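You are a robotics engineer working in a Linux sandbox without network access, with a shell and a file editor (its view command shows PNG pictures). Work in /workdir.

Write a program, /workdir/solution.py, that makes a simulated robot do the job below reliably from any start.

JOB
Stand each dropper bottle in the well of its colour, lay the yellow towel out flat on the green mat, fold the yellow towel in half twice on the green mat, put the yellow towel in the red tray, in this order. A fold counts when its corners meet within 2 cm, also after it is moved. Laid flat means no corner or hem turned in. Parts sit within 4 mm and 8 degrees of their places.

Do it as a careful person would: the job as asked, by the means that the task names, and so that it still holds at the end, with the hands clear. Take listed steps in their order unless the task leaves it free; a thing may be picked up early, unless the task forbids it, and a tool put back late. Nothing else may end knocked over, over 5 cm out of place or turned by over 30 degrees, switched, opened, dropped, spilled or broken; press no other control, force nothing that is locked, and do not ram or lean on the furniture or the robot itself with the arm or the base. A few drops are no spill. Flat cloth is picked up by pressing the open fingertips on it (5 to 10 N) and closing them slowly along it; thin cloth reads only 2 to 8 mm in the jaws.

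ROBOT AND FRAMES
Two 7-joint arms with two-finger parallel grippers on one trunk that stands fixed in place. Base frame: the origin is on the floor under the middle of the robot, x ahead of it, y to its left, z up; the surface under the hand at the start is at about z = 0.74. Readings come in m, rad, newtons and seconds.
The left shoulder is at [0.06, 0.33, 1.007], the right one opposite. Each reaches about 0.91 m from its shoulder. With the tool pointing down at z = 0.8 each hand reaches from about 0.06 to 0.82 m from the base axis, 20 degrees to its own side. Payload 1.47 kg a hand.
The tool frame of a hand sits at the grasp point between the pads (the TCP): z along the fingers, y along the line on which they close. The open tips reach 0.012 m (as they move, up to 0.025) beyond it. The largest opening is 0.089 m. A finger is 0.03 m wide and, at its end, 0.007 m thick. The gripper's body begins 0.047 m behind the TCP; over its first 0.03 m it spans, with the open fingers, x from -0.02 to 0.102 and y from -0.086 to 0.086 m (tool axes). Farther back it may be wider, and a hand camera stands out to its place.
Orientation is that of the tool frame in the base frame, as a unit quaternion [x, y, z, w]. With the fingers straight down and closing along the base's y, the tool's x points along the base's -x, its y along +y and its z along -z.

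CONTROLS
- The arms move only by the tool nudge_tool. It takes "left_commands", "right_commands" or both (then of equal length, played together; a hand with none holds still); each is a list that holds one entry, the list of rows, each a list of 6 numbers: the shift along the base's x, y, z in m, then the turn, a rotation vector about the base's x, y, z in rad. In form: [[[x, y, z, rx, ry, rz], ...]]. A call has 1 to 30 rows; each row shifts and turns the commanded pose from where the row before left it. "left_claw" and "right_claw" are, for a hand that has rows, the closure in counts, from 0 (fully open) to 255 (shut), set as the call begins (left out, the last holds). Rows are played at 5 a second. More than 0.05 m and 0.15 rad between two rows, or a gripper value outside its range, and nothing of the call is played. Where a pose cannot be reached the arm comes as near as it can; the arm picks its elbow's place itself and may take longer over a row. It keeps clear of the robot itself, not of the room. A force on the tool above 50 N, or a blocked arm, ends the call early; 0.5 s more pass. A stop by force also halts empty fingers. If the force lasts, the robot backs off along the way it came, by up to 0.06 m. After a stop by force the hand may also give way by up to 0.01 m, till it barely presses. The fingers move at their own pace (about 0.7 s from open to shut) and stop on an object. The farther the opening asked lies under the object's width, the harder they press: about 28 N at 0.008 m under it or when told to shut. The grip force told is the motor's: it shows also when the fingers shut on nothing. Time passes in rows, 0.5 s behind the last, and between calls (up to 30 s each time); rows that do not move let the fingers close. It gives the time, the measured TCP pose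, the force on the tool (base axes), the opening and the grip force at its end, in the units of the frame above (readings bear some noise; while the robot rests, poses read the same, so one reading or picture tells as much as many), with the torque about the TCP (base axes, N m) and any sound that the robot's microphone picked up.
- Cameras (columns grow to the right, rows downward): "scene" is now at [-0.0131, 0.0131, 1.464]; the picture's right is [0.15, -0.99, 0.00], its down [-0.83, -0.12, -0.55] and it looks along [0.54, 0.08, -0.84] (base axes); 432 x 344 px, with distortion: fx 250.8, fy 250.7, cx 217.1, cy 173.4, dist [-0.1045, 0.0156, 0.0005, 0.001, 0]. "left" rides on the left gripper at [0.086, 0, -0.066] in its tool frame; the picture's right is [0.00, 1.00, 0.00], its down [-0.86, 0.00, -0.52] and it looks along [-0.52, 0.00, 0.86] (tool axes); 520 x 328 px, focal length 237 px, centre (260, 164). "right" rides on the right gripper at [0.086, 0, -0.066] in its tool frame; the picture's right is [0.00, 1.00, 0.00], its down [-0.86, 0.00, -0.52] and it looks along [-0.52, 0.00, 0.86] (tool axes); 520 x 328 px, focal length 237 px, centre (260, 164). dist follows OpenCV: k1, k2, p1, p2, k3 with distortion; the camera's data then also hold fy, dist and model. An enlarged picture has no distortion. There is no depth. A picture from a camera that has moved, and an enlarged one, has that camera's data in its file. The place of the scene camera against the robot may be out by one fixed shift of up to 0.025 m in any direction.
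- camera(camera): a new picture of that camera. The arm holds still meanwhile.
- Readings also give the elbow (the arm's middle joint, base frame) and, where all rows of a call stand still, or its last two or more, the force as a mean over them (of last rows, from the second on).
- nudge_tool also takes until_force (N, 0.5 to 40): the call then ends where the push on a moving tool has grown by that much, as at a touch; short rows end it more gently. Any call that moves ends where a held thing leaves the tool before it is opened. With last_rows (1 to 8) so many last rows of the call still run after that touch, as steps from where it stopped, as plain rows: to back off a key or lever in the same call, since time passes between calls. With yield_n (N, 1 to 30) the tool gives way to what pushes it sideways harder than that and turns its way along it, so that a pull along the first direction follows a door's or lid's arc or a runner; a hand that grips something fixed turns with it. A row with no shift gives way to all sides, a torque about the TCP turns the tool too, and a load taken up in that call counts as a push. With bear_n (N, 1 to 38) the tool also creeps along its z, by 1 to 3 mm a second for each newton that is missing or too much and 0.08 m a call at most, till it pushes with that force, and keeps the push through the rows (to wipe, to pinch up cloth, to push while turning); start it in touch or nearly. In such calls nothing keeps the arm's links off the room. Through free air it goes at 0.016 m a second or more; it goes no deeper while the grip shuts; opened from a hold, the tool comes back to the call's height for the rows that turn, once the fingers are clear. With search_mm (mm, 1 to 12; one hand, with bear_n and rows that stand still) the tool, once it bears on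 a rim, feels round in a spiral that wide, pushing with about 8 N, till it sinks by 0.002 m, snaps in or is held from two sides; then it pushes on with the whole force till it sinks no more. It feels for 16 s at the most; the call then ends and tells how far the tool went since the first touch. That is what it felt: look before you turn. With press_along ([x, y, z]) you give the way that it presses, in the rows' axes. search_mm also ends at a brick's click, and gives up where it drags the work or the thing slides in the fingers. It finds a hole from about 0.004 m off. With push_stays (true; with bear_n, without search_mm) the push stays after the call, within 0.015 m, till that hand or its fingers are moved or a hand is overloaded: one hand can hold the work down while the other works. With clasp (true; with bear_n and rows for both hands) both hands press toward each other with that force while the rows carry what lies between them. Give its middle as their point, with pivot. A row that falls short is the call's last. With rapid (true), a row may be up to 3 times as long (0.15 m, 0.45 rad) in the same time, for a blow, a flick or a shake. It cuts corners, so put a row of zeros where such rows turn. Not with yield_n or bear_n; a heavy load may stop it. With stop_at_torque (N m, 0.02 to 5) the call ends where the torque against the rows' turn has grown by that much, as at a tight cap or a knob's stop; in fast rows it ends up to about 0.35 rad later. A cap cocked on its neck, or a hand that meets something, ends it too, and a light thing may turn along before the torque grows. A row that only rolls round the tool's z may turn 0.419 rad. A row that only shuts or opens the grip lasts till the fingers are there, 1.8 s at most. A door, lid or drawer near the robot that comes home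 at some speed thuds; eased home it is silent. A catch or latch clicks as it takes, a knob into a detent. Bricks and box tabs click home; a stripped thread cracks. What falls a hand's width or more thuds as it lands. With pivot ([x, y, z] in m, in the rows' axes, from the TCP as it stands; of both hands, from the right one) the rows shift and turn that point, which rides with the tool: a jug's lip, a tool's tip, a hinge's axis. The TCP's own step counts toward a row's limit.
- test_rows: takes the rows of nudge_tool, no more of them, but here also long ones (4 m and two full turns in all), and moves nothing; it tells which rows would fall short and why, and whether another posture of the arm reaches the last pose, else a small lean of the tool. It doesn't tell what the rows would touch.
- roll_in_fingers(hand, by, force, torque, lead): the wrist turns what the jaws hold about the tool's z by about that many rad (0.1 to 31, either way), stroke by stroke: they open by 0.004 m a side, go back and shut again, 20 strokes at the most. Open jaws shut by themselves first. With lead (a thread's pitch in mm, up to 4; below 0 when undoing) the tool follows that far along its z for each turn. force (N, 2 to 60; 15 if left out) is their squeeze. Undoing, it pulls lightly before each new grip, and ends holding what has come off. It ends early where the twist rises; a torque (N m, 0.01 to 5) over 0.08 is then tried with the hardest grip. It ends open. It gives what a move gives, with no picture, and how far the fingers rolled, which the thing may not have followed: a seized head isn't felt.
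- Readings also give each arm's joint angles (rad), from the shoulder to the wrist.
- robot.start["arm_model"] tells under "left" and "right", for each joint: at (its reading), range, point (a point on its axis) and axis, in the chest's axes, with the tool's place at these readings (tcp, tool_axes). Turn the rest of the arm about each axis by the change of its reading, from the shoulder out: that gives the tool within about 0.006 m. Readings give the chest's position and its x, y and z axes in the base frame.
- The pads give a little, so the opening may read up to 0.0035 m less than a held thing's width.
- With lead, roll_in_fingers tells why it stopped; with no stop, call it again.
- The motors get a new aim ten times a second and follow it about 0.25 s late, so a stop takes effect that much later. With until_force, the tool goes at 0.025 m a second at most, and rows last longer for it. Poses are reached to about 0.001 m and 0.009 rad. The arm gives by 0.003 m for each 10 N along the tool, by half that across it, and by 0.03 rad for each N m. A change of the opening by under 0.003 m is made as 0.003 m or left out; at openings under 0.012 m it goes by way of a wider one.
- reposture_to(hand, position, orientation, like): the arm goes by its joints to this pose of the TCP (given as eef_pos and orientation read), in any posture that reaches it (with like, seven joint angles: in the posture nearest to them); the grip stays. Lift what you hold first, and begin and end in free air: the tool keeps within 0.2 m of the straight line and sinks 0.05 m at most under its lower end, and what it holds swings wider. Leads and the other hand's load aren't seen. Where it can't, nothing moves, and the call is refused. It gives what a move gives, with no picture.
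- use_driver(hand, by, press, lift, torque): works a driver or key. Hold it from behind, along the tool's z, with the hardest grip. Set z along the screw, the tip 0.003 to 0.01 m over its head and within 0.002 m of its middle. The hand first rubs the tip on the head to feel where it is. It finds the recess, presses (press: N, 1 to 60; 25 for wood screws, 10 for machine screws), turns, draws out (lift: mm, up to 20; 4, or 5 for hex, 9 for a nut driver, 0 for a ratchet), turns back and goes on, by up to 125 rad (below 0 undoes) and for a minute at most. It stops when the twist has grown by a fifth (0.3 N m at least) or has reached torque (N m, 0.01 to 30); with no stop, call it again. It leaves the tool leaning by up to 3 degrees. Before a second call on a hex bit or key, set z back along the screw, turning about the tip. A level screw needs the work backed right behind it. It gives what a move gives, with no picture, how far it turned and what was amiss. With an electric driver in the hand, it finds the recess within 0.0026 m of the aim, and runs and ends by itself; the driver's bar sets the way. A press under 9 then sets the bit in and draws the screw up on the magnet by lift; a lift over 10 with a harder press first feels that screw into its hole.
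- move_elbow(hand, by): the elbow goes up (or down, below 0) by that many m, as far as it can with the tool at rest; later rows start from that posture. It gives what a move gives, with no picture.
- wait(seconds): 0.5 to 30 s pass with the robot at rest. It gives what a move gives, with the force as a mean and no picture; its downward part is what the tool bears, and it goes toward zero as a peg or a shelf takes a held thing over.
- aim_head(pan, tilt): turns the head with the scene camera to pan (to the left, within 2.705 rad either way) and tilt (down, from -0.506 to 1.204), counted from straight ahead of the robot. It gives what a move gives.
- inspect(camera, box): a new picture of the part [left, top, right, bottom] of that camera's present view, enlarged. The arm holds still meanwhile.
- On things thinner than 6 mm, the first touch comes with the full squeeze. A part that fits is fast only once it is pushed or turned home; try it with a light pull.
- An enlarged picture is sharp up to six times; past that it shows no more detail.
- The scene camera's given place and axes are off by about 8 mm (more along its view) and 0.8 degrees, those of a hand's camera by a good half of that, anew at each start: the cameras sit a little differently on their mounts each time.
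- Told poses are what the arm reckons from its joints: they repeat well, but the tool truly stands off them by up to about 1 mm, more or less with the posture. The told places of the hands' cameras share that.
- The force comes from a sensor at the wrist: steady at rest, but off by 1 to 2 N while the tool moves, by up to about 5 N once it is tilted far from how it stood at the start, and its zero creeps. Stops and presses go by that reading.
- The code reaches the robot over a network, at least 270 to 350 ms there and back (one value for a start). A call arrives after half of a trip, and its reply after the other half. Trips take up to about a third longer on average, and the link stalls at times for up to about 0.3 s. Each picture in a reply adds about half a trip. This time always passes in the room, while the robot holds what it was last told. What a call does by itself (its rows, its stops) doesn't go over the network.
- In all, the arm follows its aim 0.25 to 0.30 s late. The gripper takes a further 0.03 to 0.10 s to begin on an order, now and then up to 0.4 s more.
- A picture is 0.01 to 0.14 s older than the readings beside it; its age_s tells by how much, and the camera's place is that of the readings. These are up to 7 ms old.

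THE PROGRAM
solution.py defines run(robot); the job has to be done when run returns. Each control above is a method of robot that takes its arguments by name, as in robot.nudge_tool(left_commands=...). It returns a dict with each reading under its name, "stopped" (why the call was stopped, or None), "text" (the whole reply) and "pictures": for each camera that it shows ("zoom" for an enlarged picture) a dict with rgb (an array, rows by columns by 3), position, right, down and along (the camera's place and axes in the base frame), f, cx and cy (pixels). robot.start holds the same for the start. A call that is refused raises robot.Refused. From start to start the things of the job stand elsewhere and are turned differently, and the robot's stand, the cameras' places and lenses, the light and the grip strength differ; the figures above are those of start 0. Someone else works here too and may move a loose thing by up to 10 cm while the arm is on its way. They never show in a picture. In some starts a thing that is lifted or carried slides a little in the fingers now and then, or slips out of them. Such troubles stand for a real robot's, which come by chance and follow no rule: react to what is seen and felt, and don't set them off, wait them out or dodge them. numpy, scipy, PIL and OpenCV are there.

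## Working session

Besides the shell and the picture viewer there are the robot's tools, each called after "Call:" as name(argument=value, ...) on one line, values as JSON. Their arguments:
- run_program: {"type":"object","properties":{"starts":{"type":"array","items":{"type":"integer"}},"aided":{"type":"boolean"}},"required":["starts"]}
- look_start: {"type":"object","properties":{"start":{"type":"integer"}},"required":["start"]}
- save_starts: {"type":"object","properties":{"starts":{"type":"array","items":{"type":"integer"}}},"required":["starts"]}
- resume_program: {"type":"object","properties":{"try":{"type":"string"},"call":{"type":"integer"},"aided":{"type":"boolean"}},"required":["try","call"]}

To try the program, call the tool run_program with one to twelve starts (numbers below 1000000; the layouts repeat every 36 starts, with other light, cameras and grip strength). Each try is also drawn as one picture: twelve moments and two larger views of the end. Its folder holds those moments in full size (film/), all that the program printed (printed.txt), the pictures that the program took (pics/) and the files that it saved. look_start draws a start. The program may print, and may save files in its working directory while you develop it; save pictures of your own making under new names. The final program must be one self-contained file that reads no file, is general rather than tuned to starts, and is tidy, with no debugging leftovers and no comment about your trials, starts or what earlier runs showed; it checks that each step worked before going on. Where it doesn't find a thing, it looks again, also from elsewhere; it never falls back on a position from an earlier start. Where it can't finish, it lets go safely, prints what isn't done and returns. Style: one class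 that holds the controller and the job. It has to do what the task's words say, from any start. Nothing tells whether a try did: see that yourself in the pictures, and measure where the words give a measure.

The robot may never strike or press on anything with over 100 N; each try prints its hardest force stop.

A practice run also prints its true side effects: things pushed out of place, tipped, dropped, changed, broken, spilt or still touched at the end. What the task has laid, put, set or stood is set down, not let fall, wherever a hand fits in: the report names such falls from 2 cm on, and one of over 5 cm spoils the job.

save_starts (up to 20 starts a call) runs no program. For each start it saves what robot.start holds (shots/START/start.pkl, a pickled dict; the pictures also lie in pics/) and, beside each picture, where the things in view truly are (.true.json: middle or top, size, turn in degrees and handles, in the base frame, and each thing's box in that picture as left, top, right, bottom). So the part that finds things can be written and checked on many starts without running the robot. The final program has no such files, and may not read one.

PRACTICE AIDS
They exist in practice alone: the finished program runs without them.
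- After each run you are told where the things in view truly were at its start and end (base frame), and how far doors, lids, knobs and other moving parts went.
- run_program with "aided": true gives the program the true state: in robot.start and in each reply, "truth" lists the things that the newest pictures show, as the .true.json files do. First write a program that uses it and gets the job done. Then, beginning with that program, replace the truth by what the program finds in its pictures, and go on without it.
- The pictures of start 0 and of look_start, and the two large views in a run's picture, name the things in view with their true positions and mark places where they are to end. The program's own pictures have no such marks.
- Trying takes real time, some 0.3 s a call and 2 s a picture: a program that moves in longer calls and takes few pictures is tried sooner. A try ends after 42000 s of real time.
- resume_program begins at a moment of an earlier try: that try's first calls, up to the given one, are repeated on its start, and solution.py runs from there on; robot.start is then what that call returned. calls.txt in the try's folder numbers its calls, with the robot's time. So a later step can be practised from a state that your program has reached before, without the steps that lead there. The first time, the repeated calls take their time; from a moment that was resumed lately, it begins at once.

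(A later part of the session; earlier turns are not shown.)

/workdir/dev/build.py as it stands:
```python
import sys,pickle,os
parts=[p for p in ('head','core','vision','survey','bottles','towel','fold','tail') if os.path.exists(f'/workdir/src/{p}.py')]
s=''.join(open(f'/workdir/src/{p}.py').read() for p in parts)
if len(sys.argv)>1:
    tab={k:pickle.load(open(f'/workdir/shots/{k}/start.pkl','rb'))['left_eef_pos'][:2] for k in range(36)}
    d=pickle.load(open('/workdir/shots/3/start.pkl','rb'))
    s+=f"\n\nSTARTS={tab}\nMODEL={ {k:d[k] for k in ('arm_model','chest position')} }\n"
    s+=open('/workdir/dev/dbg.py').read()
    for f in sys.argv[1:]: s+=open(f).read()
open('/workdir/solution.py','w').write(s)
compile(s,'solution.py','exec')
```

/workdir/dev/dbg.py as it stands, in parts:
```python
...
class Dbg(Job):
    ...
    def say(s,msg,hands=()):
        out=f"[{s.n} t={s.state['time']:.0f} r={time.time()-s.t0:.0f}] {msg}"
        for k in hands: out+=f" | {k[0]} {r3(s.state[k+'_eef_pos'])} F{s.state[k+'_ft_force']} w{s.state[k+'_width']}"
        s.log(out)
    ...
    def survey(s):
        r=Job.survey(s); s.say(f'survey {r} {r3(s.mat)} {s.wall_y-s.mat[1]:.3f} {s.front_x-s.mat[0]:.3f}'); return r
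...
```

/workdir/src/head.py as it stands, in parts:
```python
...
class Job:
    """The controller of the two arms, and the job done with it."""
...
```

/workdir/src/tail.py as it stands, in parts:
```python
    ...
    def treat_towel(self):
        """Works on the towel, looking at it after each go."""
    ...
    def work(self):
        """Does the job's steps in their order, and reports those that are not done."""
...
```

```bash
cd /workdir; cat src/fold.py
```

```text
    # ---------------------------------------------------------------- folding

    def swatch(self, towel, corner, inward, first, last):
        """The cloth's pattern on a square between two distances from the hems that meet in a corner."""
        runs = np.arange(first, last, 0.001)
        places = corner + runs[:, None, None] * self.towards(inward - np.pi / 4) + runs[:, None] * self.towards(inward + np.pi / 4)
        tones = self.sample(towel['picture'], np.dstack([places, np.full(places.shape[:2], towel['height'])]), 'tones')
        cloth = np.min([self.covers(towel, places + by) for by in product((-0.002, 0.002), repeat=2)], 0) > 0.9
        return np.nan_to_num(np.where(cloth[..., None], tones - np.nanmedian(tones[cloth], 0), 0))

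    def note_pattern(self, towel):
        corners = self.corners(towel)
        self.swatches = [self.swatch(towel, corner, self.heading(corners.mean(0) - corner), 0.004, 0.075) for corner in corners]

    def loose_corners(self, towel):
        """The corners of a folded towel's top layer, found by their pattern.

        Each has its place, the heading from it into the towel, the tip of the layers
        under it, and the widest gap among the layers' corners that can be seen.
        """
        corners, line, found = self.corners(towel), towel['outline'], []
        for k, corner in enumerate(corners):
            inward = self.heading(self.unit(corners[k - 1] - corner) + self.unit(corners[k - 3] - corner))
            best, place = 0.62, None
            for turned in inward + np.radians(np.arange(-16, 17, 4)):
                seen = self.swatch(towel, corner, turned, -0.026, 0.115)
                for swatch in self.swatches:
                    _, likeness, _, cell = cv2.minMaxLoc(cv2.matchTemplate(seen, swatch, cv2.TM_CCOEFF_NORMED))
                    if likeness > best:
                        best, place = likeness, corner + self.towards(turned + np.radians([45, -45])) @ np.subtract(cell, 30) / 1000
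            if place is not None:
                tips = line[(line @ self.towards(inward + np.radians([155, 180, 205]))).argmax(0)]
                found.append(dict(place=place, inward=inward, tip=tips[cdist([place], tips).argmax()],
                                  gap=cdist([place, *tips], tips).max()))
        return found

    def corners_meet(self, towel, count):
        gaps = [corner['gap'] for corner in self.loose_corners(towel)]
        return len(gaps) == count and max(gaps) < (0.014 if count == 2 else 0.017)

    def crease_ends(self, towel, first):
        """Where a line that halves two opposite sides meets the outline."""
        corners = np.roll(self.corners(towel), -first, 0)
        a, b = (corners[0] + corners[1]) / 2, (corners[2] + corners[3]) / 2
        line = a + np.linspace(-0.2, 1.2, 400)[:, None] * (b - a)
        return line[self.covers(towel, line) > 0.5][[0, -1]]

    def edge_grips(self, end, out, leans):
        """Pinch poses just inside an edge that close along it, leaning outwards, and their costs."""
        return [(self.pinch_pose(end - out * (0.016 - 0.008 * np.sign(lean)), self.heading(flip * out), -flip * lean, CREASE_PINCH),
                 0.5 * rank) for flip, (rank, lean) in product((1, -1), enumerate(leans))]

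    def lay_path(self, hand, grip, crease, centre, way, run, low):
        """Lifts a hand's end of a crease, draws the hanging halves a run along way onto centre, and leaves."""
        held = grip[:2, 3] + 0.025 * grip[:2, 2]
        across = np.array([-way[1], way[0]])
        across *= np.sign(across @ (crease[0] - crease[1]))
        turn = self.wrapped(self.heading(across) - self.heading(crease[0] - crease[1]))
        place = centre + across * ((held - crease.mean(0)) @ self.unit(crease[0] - crease[1]))
        path = [self.held_at(hand, grip, held, low + 0.142)] + [
            self.held_at(hand, grip, place + along * way, low + height, turn)
            for along, height in ((-run, 0.125), (-0.07, 0.088), (0.025, 0.03), (0.058, 0.0))]
        return path + [self.in_reach(hand, self.moved(path[-1], [*(along * way + SIDE[hand] * apart * across), height]))
                       for along, apart, height in ((0.035, 0, 0.03), (0.04, 0.04, 0.1))]

    def lay_fold(self, plan, opening):
        """Runs the lay_paths that end a plan; the opened fingers stroke the crease over as they leave."""
        paths = {hand: plan[hand]['path'][-7:] for hand in HANDS}
        if not (self.move({hand: paths[hand][:2] for hand in HANDS}, speed=0.15, settle=2) and self.holds_cloth(HANDS)
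                and self.move({hand: paths[hand][2:5] for hand in HANDS}, speed=0.12)):
            return False
        self.stay(HANDS, 2, opening=opening)
        self.leave({hand: paths[hand][5:] for hand in HANDS})
        return True

    def fold_once(self, towel):
        """Lifts the towel by the middles of its side hems and lays it down, the crease towards the robot."""
        self.note_pattern(towel)
        way = -self.towards(self.mat_yaw)
        crease = self.crease_ends(towel, 0)
        centre = self.mat + way * np.clip(self.mat[0] - 0.57, -0.08, 0.05)
        choices = {}
        for hand, end in zip(HANDS, crease):
            grips, costs = zip(*self.edge_grips(end, self.unit(end - crease.mean(0)), (0, 0.2, -0.2, 0.35)))
            choices[hand] = ([[self.moved(grip, 0.08 * UP), grip, *self.lay_path(hand, grip, crease, centre, way, 0.2, 0.008)]
                              for grip in grips], costs)
        plan = self.plan(choices)
        if plan and not (self.enter(plan, CREASE_PINCH) and self.pinch({hand: plan[hand]['path'][1] for hand in HANDS}, CREASE_PINCH)
                         and self.lay_fold(plan, 0.03)):
            self.give_up(HANDS)
        return centre

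    def is_halved(self, towel):
        """Whether the towel lies as a neat half on the mat; layers that miss each other would widen it."""
        sides, stray, _ = self.measure(towel)
        return (np.abs(sides - [0.148, 0.297, 0.148, 0.297]).max() < 0.012 and stray < 0.011
                and self.on_mat(towel['outline'], -0.01).all() and self.corners_meet(towel, 2))

    def take_ridge(self, path):
        """Shuts the left hand on the ridge by its faces, once more if its layers have not nested."""
        self.move({'left': path[:1]}, speed=0.12, opening=0.08)
        self.move({'left': path[1:]}, speed=0.12)
        for opening in (0.03, 0):
            self.stay(['left'], 3, opening=opening)
        if not NESTED[0] < self.width('left') < NESTED[1]:
            for opening in (0.03, 0):
                self.stay(['left'], 3, opening=opening)
        return self.holds_cloth(HANDS)

    def fold_again(self, towel):
        """The right hand raises a ridge from the spine, the left takes it farther along, and both lay it down."""
        way = self.towards(self.mat_yaw - np.pi / 2)
        crease = self.crease_ends(towel, 1)
        out = self.unit(crease[1] - crease[0])
        draw = np.array([*(0.05 * out), 0.0])
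        centre = np.clip([0.55, 0.065], self.mat - [0.085, 0.025], self.mat + [0.08, 0.015])
        choices, self.evened = {}, False
        for hand, end, leans in zip(HANDS, crease, ((0, 0.15, -0.15, 0.3), (0.45, 0.55, 0.35, 0.65))):
            grips, costs = zip(*self.edge_grips(end, -SIDE[hand] * out, leans))
            if hand == 'right':
                shifts = [draw + 0.08 * UP, 0 * UP, 0.025 * UP + draw / 4, *[draw + 0.052 * UP] * 3]
            else:
                shifts = [*[0.1 * UP] * 4, draw + 0.1 * UP, draw + 0.021 * UP]
            paths = [[self.moved(grip, shift) for shift in shifts] for grip in grips]
            choices[hand] = ([path + self.lay_path(hand, path[-1], crease + draw[:2], centre, way, 0.165, shifts[-1][2] - 0.015)
                              for path in paths], costs)
        plan = self.plan(choices)
        if plan:
            left, right = (plan[hand]['path'] for hand in HANDS)
            if not (self.enter(plan, CREASE_PINCH) and self.pinch({'right': right[1]}, CREASE_PINCH)
                    and self.move({'right': right[2:4]}, speed=0.08) and self.take_ridge(left[4:6]) and self.lay_fold(plan, 0.05)):
                self.give_up(HANDS)
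        return centre

    def is_quartered(self, towel):
        """Whether the towel lies folded twice, neatly or not."""
        sides, stray, _ = self.measure(towel)
        return np.abs(sides - 0.15).max() < 0.025 and stray < 0.02 and len(self.loose_corners(towel)) == 1

    def is_folded(self, towel):
        return self.evened and self.is_quartered(towel) and self.corners_meet(towel, 1)

    def spine(self, towel, share):
        """A place on the second crease, a share of its length from its open end, and the way out from there."""
        corner, = self.loose_corners(towel)
        corners = self.corners(towel)
        _, a, b, _ = np.roll(corners, -cdist([corner['place']], corners).argmin(), 0)
        out = self.towards(corner['inward'] + np.pi / 4)
        line = a + share * (b - a) + np.linspace(-0.04, 0.03, 141)[:, None] * out
        return line[self.covers(towel, line) > 0.5][-1], out

    def spine_grips(self, towel):
        """Pinch poses with a finger on the spine and one on the mat beyond, their costs, and the way out.

        Each go at a step tries another spot, as the inner layer's crease may lie farther in.
        """
        share, inset = SPINE_SPOTS[self.goes % len(SPINE_SPOTS)]
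        spine, out = self.spine(towel, share)
        along = np.array([-out[1], out[0], 0])
        aims = list(product((1, -1), (0, 0.3, 0.55, 0.75, 0.9)))
        grips = [self.pinch_pose(spine + (0.002 - inset) * out, self.heading(flip * along), lean * np.sign(flip * along[0]),
                                 SPINE_PINCH) for flip, lean in aims]
        return [self.moved(grip, turn=0.12 * along) for grip in grips], [3 * lean for _, lean in aims], out

    def take_spine(self, plan, out):
        """Sweeps the spine against the finger that pins it and lifts it; lets go unless all its layers come along."""
        path = plan['right']['path']
        if not (self.enter(plan, SPINE_PINCH) and self.move({'right': [self.moved(path[1], 0.022 * UP)]}, 0.15, 2)):
            return False
        self.press(plan, 10)
        self.work_finger({'right': out}, (0.02, 0.012), 10)
        self.bear(plan, 2, 10, opening=0)
        if self.move({'right': path[2:3]}, speed=0.08) and self.width('right') > ALL_LAYERS:
            return True
        self.release_spine()
        return False

    def release_spine(self):
        self.stay(['right'], 2, opening=SPINE_PINCH)
        self.leave({'right': [self.moved(self.pose('right'), 0.07 * UP)]})

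    def set_spine_down(self, pose):
        self.move({'right': [pose]}, speed=0.05, until_force=4)
        self.release_spine()

    def even_out(self, towel):
        """Lifts the folded towel's spine and draws it a little way over the mat, which pulls all its layers straight."""
        grips, costs, out = self.spine_grips(towel)
        room = -self.beyond(self.spine(towel, 0.5)[0], self.mat, self.mat_yaw, self.mat_size / 2)[1]
        run = np.clip(room - 0.015, 0.02, 0.06)
        course = ((0, 0.08), (0, 0), (0.008, 0.035), (0, 0.065), (run - 0.02, 0.05), (run, 0.014), (run, 0.09))
        plan = self.plan({'right': ([[self.moved(grip, [*(along * out), height]) for along, height in course]
                                     for grip in grips], costs)})
        if plan and self.take_spine(plan, out):
            self.evened = self.move({'right': plan['right']['path'][3:5]}, speed=0.12)
            self.set_spine_down(plan['right']['path'][5])
        return towel['middle']

    # --------------------------------------------------------------- the tray

    def red_patch(self, centre, half):
        """The points around a place, at the height of the tray's rim, where the right hand's camera sees red."""
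        points = self.grid(centre, half, 0.002, self.table_z + TRAY_HEIGHT)
        colours = self.sample(self.shoot('right'), points)
        red = (self.ratio(colours, RED, GREEN) > 0.27) & (np.abs(self.ratio(colours, GREEN, BLUE)) < 0.25)
        return points[self.largest(ndimage.binary_opening(red, iterations=1))]

    def find_tray(self):
        centres = [] if self.tray is None else [self.tray]
        for centre in centres + list(self.mat + np.array([(0.2, -0.3), (-0.05, -0.4), (0.3, -0.05)])):
            if self.look_at('right', [*centre, self.table_z], 0.4, (0, -0.4, 0.4), (SIGHT, 0.55, 0.8, 1.0)):
                red = self.red_patch(centre, 0.35)
                if len(red) and np.abs(self.rectangle(red)[1] - TRAY_SIDE).max() < 0.035:
                    self.tray, _, self.tray_yaw = self.rectangle(red)
                    self.mind_tray()
                    return True
        return False

    def follow_tray(self):
        """How far the tray must have been moved, going by the part of it that shows past the hand."""
        red, axes = self.red_patch(self.tray, 0.26), self.towards(self.tray_yaw + np.array([0, np.pi / 2]))
        if len(red) < 500:
            return np.zeros(3)
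        low, high = np.percentile((red[:, :2] - self.tray) @ axes, (0.2, 99.8), axis=0)
        shift = axes @ (np.maximum(high - TRAY_SIDE / 2, 0) + np.minimum(low + TRAY_SIDE / 2, 0))
        shift *= np.linalg.norm(shift) > 0.012
        self.tray = self.tray + shift
        return np.r_[shift, 0]

    def mind_tray(self, margin=0.02):
        """Has plans keep so far above the tray; with no margin the fingers may reach into it."""
        if self.tray is not None:
            self.boxes['tray'] = (self.tray, self.tray_yaw, TRAY_SIDE / 2, TRAY_HEIGHT + margin)

    def in_tray(self, places, margin=0.0):
        return self.tray is not None and (self.beyond(places, *self.boxes['tray'][:3]) < margin).all()

    def stow_plan(self, towel):
        """Plans to pinch the spine and to draw the towel in over the tray's rim; also gives the way out from the spine."""
        grips, grip_costs, out = self.spine_grips(towel)
        middle = self.spine(towel, 0.5)[0]
        paths, costs = [], []
        for (grip, cost), quarter, skew in product(zip(grips, grip_costs), range(4), (0, 0.25, -0.25)):
            way = self.towards(self.tray_yaw + quarter * np.pi / 2 + skew)
            turn = self.wrapped(self.heading(way) - self.heading(out))
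            if abs(turn) < 1.7:
                offset = Rotation.from_rotvec(turn * UP).apply(grip[:3, 3] - [*middle, 0])
                paths.append([self.moved(grip, 0.08 * UP), grip, self.moved(grip, [*(0.008 * out), 0.035])] + [
                    self.moved(grip, offset, turn * UP, to=[*(self.tray + run * way), height])
                    for run, height in ((-0.145, 0.055), (-0.045, 0.06), (0.03, 0.05), (0.06, 0.014), (0.06, 0.09))])
                costs.append(cost + 6 * abs(skew) + 0.7 * abs(turn))
        self.mind_tray(0.0)
        plan = self.plan({'right': (paths, costs)})
        self.mind_tray()
        return plan, out

    def stow(self, towel):
        """Takes the folded towel into the tray by its spine, watching the tray on the way."""
        plan, out = self.stow_plan(towel) if self.find_tray() else (None, None)
        if not (plan and self.take_spine(plan, out)):
            return towel['middle']
        path, shift = plan['right']['path'], np.zeros(3)
        for pose in path[3:6]:
            if not (self.move({'right': [self.moved(pose, shift)]}, speed=0.12) and self.holds_cloth(plan)):
                self.release_spine()
                return self.pose('right')[:2, 3]
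            shift += self.follow_tray()
        self.set_spine_down(self.moved(path[6], shift))
        self.find_tray()
        return self.tray

    def awaits_tray(self, towel):
        return self.is_quartered(towel) and not self.in_tray(towel['middle'])

    def is_stowed(self, towel):
        return self.is_quartered(towel) and self.in_tray(towel['outline'], -0.003) and self.corners_meet(towel, 1)
```

```bash
cd /workdir; cat > dev/x13.py <<'EOF'
class X(Dbg):
    LIMIT=4900
    def open_out(s,t):
        if time.time()-s.t0>s.LIMIT-500: raise Halt
        return Job.open_out(s,t)
    def late(s):
        if time.time()-s.t0>s.LIMIT+(500 if s.done>1 else 0): raise Halt
    def go(s):
        if s.k in (24,34,5): s.work(); s.say(f'DONE {s.done}'); return
        s.survey()
        s.stand=np.array([*(s.mat+[.12,.275]),.74]); s.stand_yaw=0.
        s.done=1; s.treat_towel(); s.say(f'DONE {s.done}')
EOF
python3 dev/build.py dev/x13.py && cp -r src dev/src_042
```

```text
(no output)
```

Call:
run_program(starts=[0,1,2,6,7,9,11,14,18,60,34,41], aided=true)

```text
start 0: the program ran to its end; ended at 742 s after 335 calls; force stops 0; side effects: none; picture: runs/042_start0/film.png
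truly, at the start (base frame, m): red dropper bottle middle [0.434, 0.471, 0.778], turned 129.0 degrees; orange dropper bottle middle [0.402, 0.359, 0.778], turned 118.0 degrees; yellow dropper bottle middle [0.45, 0.289, 0.778], turned -50.0 degrees; green dropper bottle middle [0.285, 0.342, 0.778], turned -100.0 degrees; teal dropper bottle middle [0.523, 0.469, 0.778], turned 25.0 degrees; blue dropper bottle middle [0.337, 0.426, 0.778], turned 87.0 degrees; purple dropper bottle middle [0.336, 0.343, 0.778], turned 2.0 degrees; pink dropper bottle middle [0.473, 0.356, 0.778], turned 156.0 degrees; brown dropper bottle middle [0.441, 0.404, 0.778], turned -90.0 degrees; black dropper bottle middle [0.363, 0.297, 0.778], turned -128.0 degrees; white dropper bottle middle [0.334, 0.503, 0.778], turned 18.0 degrees; yellow towel middle [0.359, -0.244, 0.759], its own corners [[0.313, -0.342, 0.742], [0.366, -0.305, 0.741], [0.362, -0.2, 0.741], [0.278, -0.277, 0.748]], 18% lying open; green mat top [0.46, 0.075, 0.742], turned -90.0 degrees; red tray top [0.7, -0.244, 0.744], turned -57.0 degrees; bottle stand middle [0.58, 0.35, 0.767], turned -90.0 degrees; red tray middle [0.7, -0.244, 0.754], turned -57.0 degrees
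truly, at the end (base frame, m): red dropper bottle middle [0.434, 0.471, 0.778], turned 129.0 degrees; orange dropper bottle middle [0.402, 0.359, 0.778], turned 118.0 degrees; yellow dropper bottle middle [0.462, 0.286, 0.752], turned -117.0 degrees; green dropper bottle middle [0.285, 0.342, 0.778], turned -100.0 degrees; teal dropper bottle middle [0.523, 0.469, 0.778], turned 25.0 degrees; blue dropper bottle middle [0.337, 0.426, 0.778], turned 87.0 degrees; purple dropper bottle middle [0.336, 0.343, 0.778], turned 2.0 degrees; pink dropper bottle middle [0.473, 0.356, 0.778], turned 156.0 degrees; brown dropper bottle middle [0.441, 0.404, 0.778], turned -90.0 degrees; black dropper bottle middle [0.393, 0.326, 0.753], turned 100.0 degrees; white dropper bottle middle [0.334, 0.503, 0.778], turned 18.0 degrees; yellow towel middle [0.692, -0.242, 0.748], its own corners [[0.707, -0.147, 0.745], [0.704, -0.146, 0.758], [0.703, -0.144, 0.75], [0.701, -0.142, 0.746]], 26% lying open; green mat top [0.46, 0.075, 0.742], turned -90.0 degrees; red tray top [0.701, -0.245, 0.744], turned -56.0 degrees; red tray middle [0.701, -0.245, 0.754], turned -56.0 degrees; bottle stand middle [0.578, 0.352, 0.767], turned -92.0 degrees

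start 1: the program ran to its end; ended at 617 s after 263 calls; force stops 0; side effects: none; picture: runs/042_start1/film.png
truly, at the start (base frame, m): red dropper bottle middle [0.519, 0.328, 0.778], turned -107.0 degrees; orange dropper bottle middle [0.546, 0.418, 0.778], turned -169.0 degrees; yellow dropper bottle middle [0.623, 0.335, 0.778], turned -80.0 degrees; green dropper bottle middle [0.442, 0.255, 0.778], turned 98.0 degrees; teal dropper bottle middle [0.433, 0.43, 0.778], turned 172.0 degrees; blue dropper bottle middle [0.733, 0.437, 0.778], turned -58.0 degrees; purple dropper bottle middle [0.613, 0.261, 0.778], turned -118.0 degrees; pink dropper bottle middle [0.402, 0.333, 0.778], turned -119.0 degrees; brown dropper bottle middle [0.547, 0.265, 0.778], turned -115.0 degrees; black dropper bottle middle [0.455, 0.337, 0.778], turned -101.0 degrees; white dropper bottle middle [0.496, 0.246, 0.778], turned 82.0 degrees; yellow towel middle [0.51, -0.241, 0.759], its own corners [[0.429, -0.307, 0.741], [0.498, -0.282, 0.741], [0.526, -0.274, 0.786], [0.436, -0.213, 0.749]], 21% lying open; green mat top [0.61, 0.025, 0.742], turned -90.0 degrees; red tray top [0.794, -0.308, 0.744], turned -61.0 degrees
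truly, at the end (base frame, m): red dropper bottle middle [0.519, 0.328, 0.778], turned -107.0 degrees; orange dropper bottle middle [0.546, 0.418, 0.778], turned -169.0 degrees; yellow dropper bottle middle [0.623, 0.335, 0.778], turned -80.0 degrees; green dropper bottle middle [0.442, 0.255, 0.778], turned 98.0 degrees; teal dropper bottle middle [0.433, 0.43, 0.778], turned 172.0 degrees; blue dropper bottle middle [0.733, 0.437, 0.778], turned -58.0 degrees; purple dropper bottle middle [0.613, 0.261, 0.778], turned -118.0 degrees; pink dropper bottle middle [0.402, 0.333, 0.778], turned -119.0 degrees; brown dropper bottle middle [0.547, 0.265, 0.778], turned -115.0 degrees; black dropper bottle middle [0.455, 0.337, 0.778], turned -101.0 degrees; white dropper bottle middle [0.496, 0.246, 0.778], turned 82.0 degrees; yellow towel middle [0.499, 0.021, 0.752], its own corners [[0.471, 0.19, 0.743], [0.522, -0.08, 0.754], [0.49, -0.152, 0.743], [0.595, 0.098, 0.743]], 42% lying open; green mat top [0.61, 0.025, 0.742], turned -90.0 degrees

start 2: the program ran to its end; ended at 866 s after 404 calls; force stops 0; side effects: none; picture: runs/042_start2/film.png
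truly, at the start (base frame, m): red dropper bottle middle [0.609, 0.254, 0.778], turned 2.0 degrees; orange dropper bottle middle [0.596, 0.367, 0.778], turned 6.0 degrees; yellow dropper bottle middle [0.525, 0.366, 0.778], turned -158.0 degrees; green dropper bottle middle [0.446, 0.299, 0.778], turned 112.0 degrees; teal dropper bottle middle [0.599, 0.306, 0.778], turned -94.0 degrees; blue dropper bottle middle [0.462, 0.233, 0.778], turned 77.0 degrees; purple dropper bottle middle [0.56, 0.24, 0.778], turned -115.0 degrees; pink dropper bottle middle [0.472, 0.348, 0.778], turned 179.0 degrees; brown dropper bottle middle [0.54, 0.305, 0.778], turned -154.0 degrees; black dropper bottle middle [0.525, 0.434, 0.778], turned 66.0 degrees; white dropper bottle middle [0.707, 0.435, 0.778], turned 177.0 degrees; yellow towel middle [0.511, -0.268, 0.758], its own corners [[0.422, -0.332, 0.741], [0.493, -0.307, 0.741], [0.529, -0.272, 0.786], [0.415, -0.262, 0.77]], 22% lying open; green mat top [0.61, 0.025, 0.742], turned -90.0 degrees; red tray top [0.797, -0.317, 0.744], turned -68.0 degrees; bottle stand middle [0.73, 0.3, 0.767], turned -90.0 degrees
truly, at the end (base frame, m): red dropper bottle middle [0.609, 0.254, 0.778], turned 2.0 degrees; orange dropper bottle middle [0.596, 0.367, 0.778], turned 6.0 degrees; yellow dropper bottle middle [0.525, 0.366, 0.778], turned -158.0 degrees; green dropper bottle middle [0.446, 0.299, 0.778], turned 112.0 degrees; teal dropper bottle middle [0.599, 0.306, 0.778], turned -94.0 degrees; blue dropper bottle middle [0.462, 0.233, 0.778], turned 77.0 degrees; purple dropper bottle middle [0.56, 0.24, 0.778], turned -115.0 degrees; pink dropper bottle middle [0.472, 0.348, 0.778], turned 179.0 degrees; brown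 dropper bottle middle [0.54, 0.305, 0.778], turned -154.0 degrees; black dropper bottle middle [0.525, 0.434, 0.778], turned 66.0 degrees; white dropper bottle middle [0.707, 0.435, 0.778], turned 177.0 degrees; yellow towel middle [0.545, 0.029, 0.748], its own corners [[0.631, 0.086, 0.752], [0.617, 0.08, 0.743], [0.569, 0.133, 0.743], [0.619, 0.077, 0.743]], 29% lying open; green mat top [0.61, 0.025, 0.742], turned -90.0 degrees; red tray top [0.797, -0.317, 0.744], turned -68.0 degrees

start 6: the program ran to its end; ended at 622 s after 286 calls; force stops 0; side effects: none; picture: runs/042_start6/film.png
truly, at the start (base frame, m): red dropper bottle middle [0.424, 0.382, 0.778], turned -132.0 degrees; orange dropper bottle middle [0.581, 0.364, 0.778], turned -59.0 degrees; yellow dropper bottle middle [0.522, 0.394, 0.778], turned 161.0 degrees; green dropper bottle middle [0.426, 0.328, 0.778], turned -48.0 degrees; teal dropper bottle middle [0.497, 0.45, 0.778], turned -10.0 degrees; blue dropper bottle middle [0.484, 0.503, 0.778], turned -91.0 degrees; purple dropper bottle middle [0.451, 0.444, 0.778], turned 84.0 degrees; pink dropper bottle middle [0.58, 0.492, 0.778], turned -22.0 degrees; brown dropper bottle middle [0.482, 0.345, 0.778], turned 154.0 degrees; black dropper bottle middle [0.416, 0.275, 0.778], turned 25.0 degrees; white dropper bottle middle [0.531, 0.507, 0.778], turned 52.0 degrees; yellow towel middle [0.515, -0.177, 0.758], its own corners [[0.456, -0.272, 0.741], [0.517, -0.233, 0.741], [0.519, -0.157, 0.769], [0.452, -0.13, 0.759]], 20% lying open; green mat top [0.61, 0.125, 0.742], turned -90.0 degrees; red tray top [0.812, -0.208, 0.744], turned -84.0 degrees
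truly, at the end (base frame, m): red dropper bottle middle [0.424, 0.382, 0.778], turned -132.0 degrees; orange dropper bottle middle [0.581, 0.364, 0.778], turned -59.0 degrees; yellow dropper bottle middle [0.522, 0.394, 0.778], turned 161.0 degrees; green dropper bottle middle [0.426, 0.328, 0.778], turned -48.0 degrees; teal dropper bottle middle [0.497, 0.45, 0.778], turned -10.0 degrees; blue dropper bottle middle [0.484, 0.503, 0.778], turned -91.0 degrees; purple dropper bottle middle [0.451, 0.444, 0.778], turned 84.0 degrees; pink dropper bottle middle [0.58, 0.492, 0.778], turned -22.0 degrees; brown dropper bottle middle [0.482, 0.345, 0.778], turned 154.0 degrees; black dropper bottle middle [0.404, 0.28, 0.778], turned 17.0 degrees; white dropper bottle middle [0.531, 0.507, 0.778], turned 52.0 degrees; yellow towel middle [0.802, -0.201, 0.748], its own corners [[0.847, -0.114, 0.747], [0.851, -0.119, 0.745], [0.855, -0.117, 0.749], [0.849, -0.113, 0.748]], 27% lying open; green mat top [0.61, 0.125, 0.742], turned -90.0 degrees; red tray top [0.812, -0.208, 0.744], turned -84.0 degrees; red tray middle [0.812, -0.208, 0.754], turned -84.0 degrees

start 7: the program ran to its end; ended at 667 s after 294 calls; force stops 0; side effects: none; picture: runs/042_start7/film.png
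truly, at the start (base frame, m): red dropper bottle middle [0.604, 0.47, 0.778], turned 114.0 degrees; orange dropper bottle middle [0.507, 0.357, 0.778], turned 118.0 degrees; yellow dropper bottle middle [0.54, 0.309, 0.778], turned -2.0 degrees; green dropper bottle middle [0.536, 0.415, 0.778], turned 39.0 degrees; teal dropper bottle middle [0.601, 0.313, 0.778], turned -116.0 degrees; blue dropper bottle middle [0.473, 0.477, 0.778], turned -56.0 degrees; purple dropper bottle middle [0.687, 0.471, 0.778], turned -126.0 degrees; pink dropper bottle middle [0.48, 0.299, 0.778], turned -113.0 degrees; brown dropper bottle middle [0.623, 0.388, 0.778], turned 160.0 degrees; black dropper bottle middle [0.672, 0.319, 0.778], turned -80.0 degrees; white dropper bottle middle [0.532, 0.485, 0.778], turned 53.0 degrees; yellow towel middle [0.565, -0.231, 0.755], its own corners [[0.474, -0.314, 0.741], [0.545, -0.3, 0.741], [0.596, -0.176, 0.741], [0.468, -0.229, 0.742]], 26% lying open; green mat top [0.66, 0.075, 0.742], turned -90.0 degrees; red tray top [0.823, -0.279, 0.744], turned -83.0 degrees; bottle stand middle [0.78, 0.35, 0.767], turned -90.0 degrees
truly, at the end (base frame, m): red dropper bottle middle [0.604, 0.47, 0.778], turned 114.0 degrees; orange dropper bottle middle [0.507, 0.357, 0.778], turned 118.0 degrees; yellow dropper bottle middle [0.54, 0.309, 0.778], turned -2.0 degrees; green dropper bottle middle [0.536, 0.415, 0.778], turned 39.0 degrees; teal dropper bottle middle [0.601, 0.313, 0.778], turned -116.0 degrees; blue dropper bottle middle [0.473, 0.477, 0.778], turned -56.0 degrees; purple dropper bottle middle [0.687, 0.471, 0.778], turned -126.0 degrees; pink dropper bottle middle [0.48, 0.299, 0.778], turned -113.0 degrees;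 brown dropper bottle middle [0.623, 0.388, 0.778], turned 160.0 degrees; black dropper bottle middle [0.672, 0.319, 0.778], turned -80.0 degrees; white dropper bottle middle [0.532, 0.485, 0.778], turned 53.0 degrees; yellow towel middle [0.612, 0.073, 0.746], its own corners [[0.679, 0.225, 0.743], [0.681, 0.216, 0.745], [0.677, -0.079, 0.749], [0.675, -0.071, 0.743]], 50% lying open; green mat top [0.66, 0.075, 0.742], turned -90.0 degrees; red tray top [0.823, -0.279, 0.744], turned -83.0 degrees

start 9: the program ran to its end; ended at 615 s after 286 calls; force stops 0; side effects: none; picture: runs/042_start9/film.png
truly, at the start (base frame, m): red dropper bottle middle [0.508, 0.422, 0.778], turned 144.0 degrees; orange dropper bottle middle [0.407, 0.283, 0.778], turned -131.0 degrees; yellow dropper bottle middle [0.402, 0.343, 0.778], turned 130.0 degrees; green dropper bottle middle [0.331, 0.257, 0.778], turned 88.0 degrees; teal dropper bottle middle [0.466, 0.251, 0.778], turned -98.0 degrees; blue dropper bottle middle [0.395, 0.419, 0.778], turned 120.0 degrees; purple dropper bottle middle [0.327, 0.436, 0.778], turned -158.0 degrees; pink dropper bottle middle [0.515, 0.35, 0.778], turned -150.0 degrees; brown dropper bottle middle [0.527, 0.268, 0.778], turned -88.0 degrees; black dropper bottle middle [0.458, 0.404, 0.778], turned 12.0 degrees; white dropper bottle middle [0.674, 0.431, 0.778], turned 179.0 degrees; yellow towel middle [0.395, -0.234, 0.76], its own corners [[0.317, -0.318, 0.741], [0.381, -0.286, 0.741], [0.411, -0.199, 0.741], [0.303, -0.208, 0.781]], 20% lying open; green mat top [0.51, 0.025, 0.742], turned -90.0 degrees; red tray top [0.712, -0.293, 0.744], turned -88.0 degrees; bottle stand middle [0.63, 0.3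, 0.767], turned -90.0 degrees; red tray middle [0.712, -0.293, 0.754], turned -88.0 degrees
truly, at the end (base frame, m): red dropper bottle middle [0.508, 0.422, 0.778], turned 144.0 degrees; orange dropper bottle middle [0.407, 0.283, 0.778], turned -131.0 degrees; yellow dropper bottle middle [0.402, 0.343, 0.778], turned 130.0 degrees; green dropper bottle middle [0.331, 0.257, 0.778], turned 88.0 degrees; teal dropper bottle middle [0.466, 0.251, 0.778], turned -98.0 degrees; blue dropper bottle middle [0.395, 0.419, 0.778], turned 120.0 degrees; purple dropper bottle middle [0.327, 0.436, 0.778], turned -158.0 degrees; pink dropper bottle middle [0.515, 0.35, 0.778], turned -150.0 degrees; brown dropper bottle middle [0.527, 0.268, 0.778], turned -88.0 degrees; black dropper bottle middle [0.458, 0.404, 0.778], turned 12.0 degrees; white dropper bottle middle [0.674, 0.431, 0.778], turned 179.0 degrees; yellow towel middle [0.696, -0.282, 0.748], its own corners [[0.746, -0.205, 0.745], [0.744, -0.202, 0.76], [0.742, -0.193, 0.748], [0.738, -0.194, 0.745]], 26% lying open; green mat top [0.51, 0.025, 0.742], turned -90.0 degrees; red tray top [0.712, -0.293, 0.744], turned -88.0 degrees; red tray middle [0.712, -0.293, 0.754], turned -88.0 degrees; bottle stand middle [0.63, 0.3, 0.767], turned -90.0 degrees

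start 11: the program ran to its end; ended at 690 s after 315 calls; force stops 0; side effects: none; picture: runs/042_start11/film.png
truly, at the start (base frame, m): red dropper bottle middle [0.473, 0.321, 0.778], turned -16.0 degrees; orange dropper bottle middle [0.663, 0.492, 0.778], turned 76.0 degrees; yellow dropper bottle middle [0.545, 0.416, 0.778], turned -14.0 degrees; green dropper bottle middle [0.403, 0.324, 0.778], turned -101.0 degrees; teal dropper bottle middle [0.386, 0.487, 0.778], turned -86.0 degrees; blue dropper bottle middle [0.444, 0.483, 0.778], turned 89.0 degrees; purple dropper bottle middle [0.544, 0.467, 0.778], turned 9.0 degrees; pink dropper bottle middle [0.539, 0.29, 0.778], turned 37.0 degrees; brown dropper bottle middle [0.522, 0.354, 0.778], turned 129.0 degrees; black dropper bottle middle [0.467, 0.406, 0.778], turned 160.0 degrees; white dropper bottle middle [0.416, 0.367, 0.778], turned -3.0 degrees; yellow towel middle [0.439, -0.233, 0.758], its own corners [[0.396, -0.337, 0.741], [0.46, -0.301, 0.745], [0.441, -0.199, 0.741], [0.354, -0.272, 0.749]], 23% lying open; green mat top [0.56, 0.075, 0.742], turned -90.0 degrees; red tray top [0.735, -0.246, 0.744], turned -75.0 degrees; bottle stand middle [0.68, 0.35, 0.767], turned -90.0 degrees; red tray middle [0.735, -0.246, 0.754], turned -75.0 degrees
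truly, at the end (base frame, m): red dropper bottle middle [0.473, 0.321, 0.778], turned -16.0 degrees; orange dropper bottle middle [0.663, 0.492, 0.778], turned 76.0 degrees; yellow dropper bottle middle [0.545, 0.416, 0.778], turned -14.0 degrees; green dropper bottle middle [0.403, 0.324, 0.778], turned -101.0 degrees; teal dropper bottle middle [0.386, 0.487, 0.778], turned -86.0 degrees; blue dropper bottle middle [0.444, 0.483, 0.778], turned 89.0 degrees; purple dropper bottle middle [0.544, 0.467, 0.778], turned 9.0 degrees; pink dropper bottle middle [0.539, 0.29, 0.778], turned 37.0 degrees; brown dropper bottle middle [0.522, 0.354, 0.778], turned 129.0 degrees; black dropper bottle middle [0.467, 0.406, 0.778], turned 160.0 degrees; white dropper bottle middle [0.416, 0.367, 0.778], turned -3.0 degrees; yellow towel middle [0.462, 0.076, 0.75], its own corners [[0.517, -0.073, 0.743], [0.531, -0.059, 0.743], [0.503, 0.231, 0.743], [0.513, 0.223, 0.743]], 38% lying open; green mat top [0.56, 0.075, 0.742], turned -90.0 degrees; red tray top [0.735, -0.246, 0.744], turned -75.0 degrees

start 14: the program ran to its end; ended at 424 s after 209 calls; force stops 0; side effects: none; picture: runs/042_start14/film.png
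truly, at the start (base frame, m): red dropper bottle middle [0.358, 0.354, 0.778], turned -98.0 degrees; orange dropper bottle middle [0.41, 0.363, 0.778], turned 123.0 degrees; yellow dropper bottle middle [0.324, 0.398, 0.778], turned -77.0 degrees; green dropper bottle middle [0.207, 0.187, 0.778], turned 109.0 degrees; teal dropper bottle middle [0.256, 0.422, 0.778], turned 94.0 degrees; blue dropper bottle middle [0.229, 0.242, 0.778], turned -114.0 degrees; purple dropper bottle middle [0.281, 0.274, 0.778], turned 23.0 degrees; pink dropper bottle middle [0.226, 0.371, 0.778], turned 128.0 degrees; brown dropper bottle middle [0.329, 0.268, 0.778], turned -6.0 degrees; black dropper bottle middle [0.298, 0.339, 0.778], turned -64.0 degrees; white dropper bottle middle [0.376, 0.42, 0.778], turned -127.0 degrees; yellow towel middle [0.302, -0.298, 0.763], its own corners [[0.248, -0.404, 0.741], [0.316, -0.358, 0.746], [0.308, -0.25, 0.741], [0.205, -0.321, 0.78]], 19% lying open; green mat top [0.41, 0.025, 0.742], turned -90.0 degrees; red tray top [0.573, -0.305, 0.744], turned -104.0 degrees; bottle stand middle [0.53, 0.3, 0.767], turned -90.0 degrees; red tray middle [0.573, -0.305, 0.754], turned -104.0 degrees
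truly, at the end (base frame, m): red dropper bottle middle [0.358, 0.354, 0.778], turned -98.0 degrees; orange dropper bottle middle [0.41, 0.363, 0.778], turned 123.0 degrees; yellow dropper bottle middle [0.324, 0.398, 0.778], turned -77.0 degrees; green dropper bottle middle [0.207, 0.187, 0.778], turned 109.0 degrees; teal dropper bottle middle [0.256, 0.422, 0.778], turned 94.0 degrees; blue dropper bottle middle [0.229, 0.242, 0.778], turned -114.0 degrees; purple dropper bottle middle [0.281, 0.274, 0.778], turned 23.0 degrees; pink dropper bottle middle [0.226, 0.371, 0.778], turned 128.0 degrees; brown dropper bottle middle [0.329, 0.268, 0.778], turned -6.0 degrees; black dropper bottle middle [0.298, 0.339, 0.778], turned -64.0 degrees; white dropper bottle middle [0.376, 0.42, 0.778], turned -127.0 degrees; yellow towel middle [0.565, -0.295, 0.748], its own corners [[0.637, -0.227, 0.747], [0.637, -0.233, 0.745], [0.645, -0.232, 0.75], [0.64, -0.228, 0.749]], 27% lying open; green mat top [0.41, 0.025, 0.742], turned -90.0 degrees; red tray top [0.573, -0.305, 0.744], turned -104.0 degrees; red tray middle [0.573, -0.305, 0.754], turned -104.0 degrees; bottle stand middle [0.53, 0.3, 0.767], turned -90.0 degrees

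start 18: the program ran to its end; ended at 675 s after 298 calls; force stops 0; side effects: none; picture: runs/042_start18/film.png
truly, at the start (base frame, m): red dropper bottle middle [0.531, 0.238, 0.778], turned 178.0 degrees; orange dropper bottle middle [0.829, 0.432, 0.778], turned -26.0 degrees; yellow dropper bottle middle [0.616, 0.286, 0.778], turned 35.0 degrees; green dropper bottle middle [0.548, 0.354, 0.778], turned 46.0 degrees; teal dropper bottle middle [0.731, 0.243, 0.778], turned 147.0 degrees; blue dropper bottle middle [0.602, 0.37, 0.778], turned -133.0 degrees; purple dropper bottle middle [0.672, 0.252, 0.778], turned 179.0 degrees; pink dropper bottle middle [0.704, 0.383, 0.778], turned -146.0 degrees; brown dropper bottle middle [0.568, 0.434, 0.778], turned 23.0 degrees; black dropper bottle middle [0.675, 0.304, 0.778], turned -168.0 degrees; white dropper bottle middle [0.758, 0.415, 0.778], turned 171.0 degrees; yellow towel middle [0.61, -0.271, 0.758], its own corners [[0.53, -0.353, 0.741], [0.611, -0.285, 0.741], [0.617, -0.291, 0.797], [0.512, -0.256, 0.741]], 21% lying open; green mat top [0.71, 0.025, 0.742], turned -90.0 degrees; red tray top [0.896, -0.296, 0.744], turned -82.0 degrees; bottle stand middle [0.83, 0.3, 0.767], turned -90.0 degrees
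truly, at the end (base frame, m): red dropper bottle middle [0.531, 0.238, 0.778], turned 178.0 degrees; orange dropper bottle middle [0.829, 0.432, 0.778], turned -26.0 degrees; yellow dropper bottle middle [0.646, 0.308, 0.778], turned 42.0 degrees; green dropper bottle middle [0.548, 0.354, 0.778], turned 46.0 degrees; teal dropper bottle middle [0.706, 0.315, 0.752], turned -28.0 degrees; blue dropper bottle middle [0.602, 0.37, 0.778], turned -133.0 degrees; purple dropper bottle middle [0.701, 0.26, 0.752], turned -78.0 degrees; pink dropper bottle middle [0.704, 0.383, 0.778], turned -146.0 degrees; brown dropper bottle middle [0.568, 0.434, 0.778], turned 23.0 degrees; black dropper bottle middle [0.673, 0.305, 0.778], turned -168.0 degrees; white dropper bottle middle [0.758, 0.415, 0.778], turned 171.0 degrees; yellow towel middle [0.679, 0.037, 0.749], its own corners [[0.515, -0.051, 0.741], [0.789, -0.111, 0.75], [0.8, 0.151, 0.743], [0.663, 0.206, 0.745]], 69% lying open; green mat top [0.71, 0.025, 0.742], turned -90.0 degrees; red tray top [0.896, -0.296, 0.744], turned -82.0 degrees

start 60: the program ran to its end; ended at 1027 s after 580 calls; force stops 0; side effects: none; picture: runs/042_start60/film.png
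truly, at the start (base frame, m): red dropper bottle middle [0.449, 0.436, 0.778], turned 125.0 degrees; orange dropper bottle middle [0.359, 0.538, 0.778], turned 147.0 degrees; yellow dropper bottle middle [0.531, 0.358, 0.778], turned -101.0 degrees; green dropper bottle middle [0.332, 0.328, 0.778], turned 136.0 degrees; teal dropper bottle middle [0.437, 0.32, 0.778], turned -118.0 degrees; blue dropper bottle middle [0.456, 0.533, 0.778], turned -124.0 degrees; purple dropper bottle middle [0.326, 0.381, 0.778], turned 135.0 degrees; pink dropper bottle middle [0.376, 0.473, 0.778], turned 169.0 degrees; brown dropper bottle middle [0.423, 0.484, 0.778], turned -7.0 degrees; black dropper bottle middle [0.586, 0.536, 0.778], turned 54.0 degrees; white dropper bottle middle [0.483, 0.376, 0.778], turned 79.0 degrees; yellow towel middle [0.385, -0.158, 0.757], its own corners [[0.324, -0.256, 0.741], [0.387, -0.231, 0.741], [0.402, -0.121, 0.741], [0.292, -0.133, 0.741]], 23% lying open; green mat top [0.51, 0.125, 0.742], turned -90.0 degrees; red tray top [0.772, -0.169, 0.744], turned -57.0 degrees; bottle stand middle [0.63, 0.4, 0.767], turned -90.0 degrees; red tray middle [0.772, -0.169, 0.754], turned -57.0 degrees
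truly, at the end (base frame, m): red dropper bottle middle [0.676, 0.463, 0.818], turned 125.0 degrees; orange dropper bottle middle [0.676, 0.421, 0.818], turned -5.0 degrees; yellow dropper bottle middle [0.676, 0.379, 0.818], turned -101.0 degrees; green dropper bottle middle [0.676, 0.337, 0.818], turned 136.0 degrees; teal dropper bottle middle [0.63, 0.463, 0.802], turned -117.0 degrees; blue dropper bottle middle [0.63, 0.421, 0.802], turned -152.0 degrees; purple dropper bottle middle [0.63, 0.379, 0.802], turned 136.0 degrees; pink dropper bottle middle [0.63, 0.337, 0.802], turned 169.0 degrees; brown dropper bottle middle [0.584, 0.442, 0.786], turned -8.0 degrees; black dropper bottle middle [0.584, 0.4, 0.786], turned 31.0 degrees; white dropper bottle middle [0.584, 0.358, 0.786], turned 79.0 degrees; yellow towel middle [0.519, 0.105, 0.745], its own corners [[0.65, -0.055, 0.746], [0.671, 0.235, 0.744], [0.379, 0.262, 0.75], [0.404, -0.032, 0.743]], 93% lying open; green mat top [0.51, 0.125, 0.742], turned -90.0 degrees; red tray top [0.772, -0.169, 0.744], turned -57.0 degrees

start 34: the program ran to its end; ended at 867 s after 455 calls; force stops 0; side effects: none; picture: runs/042_start34/film.png
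truly, at the start (base frame, m): red dropper bottle middle [0.404, 0.493, 0.778], turned 61.0 degrees; orange dropper bottle middle [0.484, 0.361, 0.778], turned 179.0 degrees; yellow dropper bottle middle [0.392, 0.418, 0.778], turned -2.0 degrees; green dropper bottle middle [0.465, 0.463, 0.778], turned 149.0 degrees; teal dropper bottle middle [0.513, 0.308, 0.778], turned 145.0 degrees; blue dropper bottle middle [0.575, 0.328, 0.778], turned 180.0 degrees; purple dropper bottle middle [0.614, 0.489, 0.778], turned 35.0 degrees; pink dropper bottle middle [0.366, 0.281, 0.778], turned 14.0 degrees; brown dropper bottle middle [0.562, 0.378, 0.778], turned 127.0 degrees; black dropper bottle middle [0.337, 0.391, 0.778], turned -144.0 degrees; white dropper bottle middle [0.44, 0.399, 0.778], turned -113.0 degrees; yellow towel middle [0.453, -0.206, 0.758], its own corners [[0.376, -0.297, 0.741], [0.45, -0.272, 0.747], [0.483, -0.152, 0.741], [0.355, -0.215, 0.773]], 23% lying open; green mat top [0.56, 0.075, 0.742], turned -90.0 degrees; red tray top [0.797, -0.246, 0.744], turned -67.0 degrees; bottle stand middle [0.68, 0.35, 0.767], turned -90.0 degrees
truly, at the end (base frame, m): red dropper bottle middle [0.726, 0.413, 0.818], turned -4.0 degrees; orange dropper bottle middle [0.726, 0.371, 0.818], turned 179.0 degrees; yellow dropper bottle middle [0.726, 0.329, 0.818], turned -3.0 degrees; green dropper bottle middle [0.726, 0.287, 0.818], turned 147.0 degrees; teal dropper bottle middle [0.68, 0.413, 0.802], turned 145.0 degrees; blue dropper bottle middle [0.68, 0.371, 0.802], turned 180.0 degrees; purple dropper bottle middle [0.68, 0.329, 0.802], turned 6.0 degrees; pink dropper bottle middle [0.68, 0.287, 0.802], turned -16.0 degrees; brown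 dropper bottle middle [0.634, 0.392, 0.786], turned 125.0 degrees; black dropper bottle middle [0.634, 0.35, 0.786], turned -144.0 degrees; white dropper bottle middle [0.634, 0.308, 0.786], turned -120.0 degrees; yellow towel middle [0.788, -0.243, 0.748], its own corners [[0.804, -0.146, 0.745], [0.803, -0.147, 0.747], [0.809, -0.151, 0.751], [0.812, -0.152, 0.746]], 27% lying open; green mat top [0.56, 0.075, 0.742], turned -90.0 degrees; red tray top [0.797, -0.246, 0.744], turned -67.0 degrees

start 41: the program ran to its end; ended at 584 s after 258 calls; force stops 0; side effects: none; picture: runs/042_start41/film.png
truly, at the start (base frame, m): red dropper bottle middle [0.216, 0.239, 0.778], turned -6.0 degrees; orange dropper bottle middle [0.244, 0.368, 0.778], turned -54.0 degrees; yellow dropper bottle middle [0.309, 0.412, 0.778], turned 176.0 degrees; green dropper bottle middle [0.374, 0.357, 0.778], turned 13.0 degrees; teal dropper bottle middle [0.537, 0.418, 0.778], turned -140.0 degrees; blue dropper bottle middle [0.209, 0.302, 0.778], turned -87.0 degrees; purple dropper bottle middle [0.369, 0.254, 0.778], turned 15.0 degrees; pink dropper bottle middle [0.421, 0.389, 0.778], turned -73.0 degrees; brown dropper bottle middle [0.315, 0.345, 0.778], turned 62.0 degrees; black dropper bottle middle [0.427, 0.32, 0.778], turned -160.0 degrees; white dropper bottle middle [0.285, 0.289, 0.778], turned -49.0 degrees; yellow towel middle [0.317, -0.28, 0.756], its own corners [[0.242, -0.353, 0.741], [0.305, -0.321, 0.741], [0.329, -0.268, 0.79], [0.219, -0.265, 0.747]], 20% lying open; green mat top [0.41, 0.025, 0.742], turned -90.0 degrees; red tray top [0.58, -0.315, 0.744], turned -95.0 degrees; bottle stand middle [0.53, 0.3,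 0.767], turned -90.0 degrees; red tray middle [0.58, -0.315, 0.754], turned -95.0 degrees
truly, at the end (base frame, m): red dropper bottle middle [0.216, 0.239, 0.778], turned -6.0 degrees; orange dropper bottle middle [0.244, 0.368, 0.778], turned -54.0 degrees; yellow dropper bottle middle [0.309, 0.412, 0.778], turned 176.0 degrees; green dropper bottle middle [0.374, 0.357, 0.778], turned 13.0 degrees; teal dropper bottle middle [0.537, 0.418, 0.778], turned -140.0 degrees; blue dropper bottle middle [0.209, 0.302, 0.778], turned -87.0 degrees; purple dropper bottle middle [0.369, 0.254, 0.778], turned 15.0 degrees; pink dropper bottle middle [0.421, 0.389, 0.778], turned -73.0 degrees; brown dropper bottle middle [0.315, 0.345, 0.778], turned 62.0 degrees; black dropper bottle middle [0.427, 0.32, 0.778], turned -160.0 degrees; white dropper bottle middle [0.285, 0.289, 0.778], turned -49.0 degrees; yellow towel middle [0.364, 0.007, 0.745], its own corners [[0.216, 0.126, 0.745], [0.489, 0.131, 0.759], [0.501, -0.146, 0.743], [0.21, -0.124, 0.749]], 92% lying open; green mat top [0.41, 0.025, 0.742], turned -90.0 degrees; red tray top [0.58, -0.315, 0.744], turned -95.0 degrees; bottle stand middle [0.53, 0.3, 0.767], turned -90.0 degrees; red tray middle [0.58, -0.315, 0.754], turned -95.0 degrees
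```

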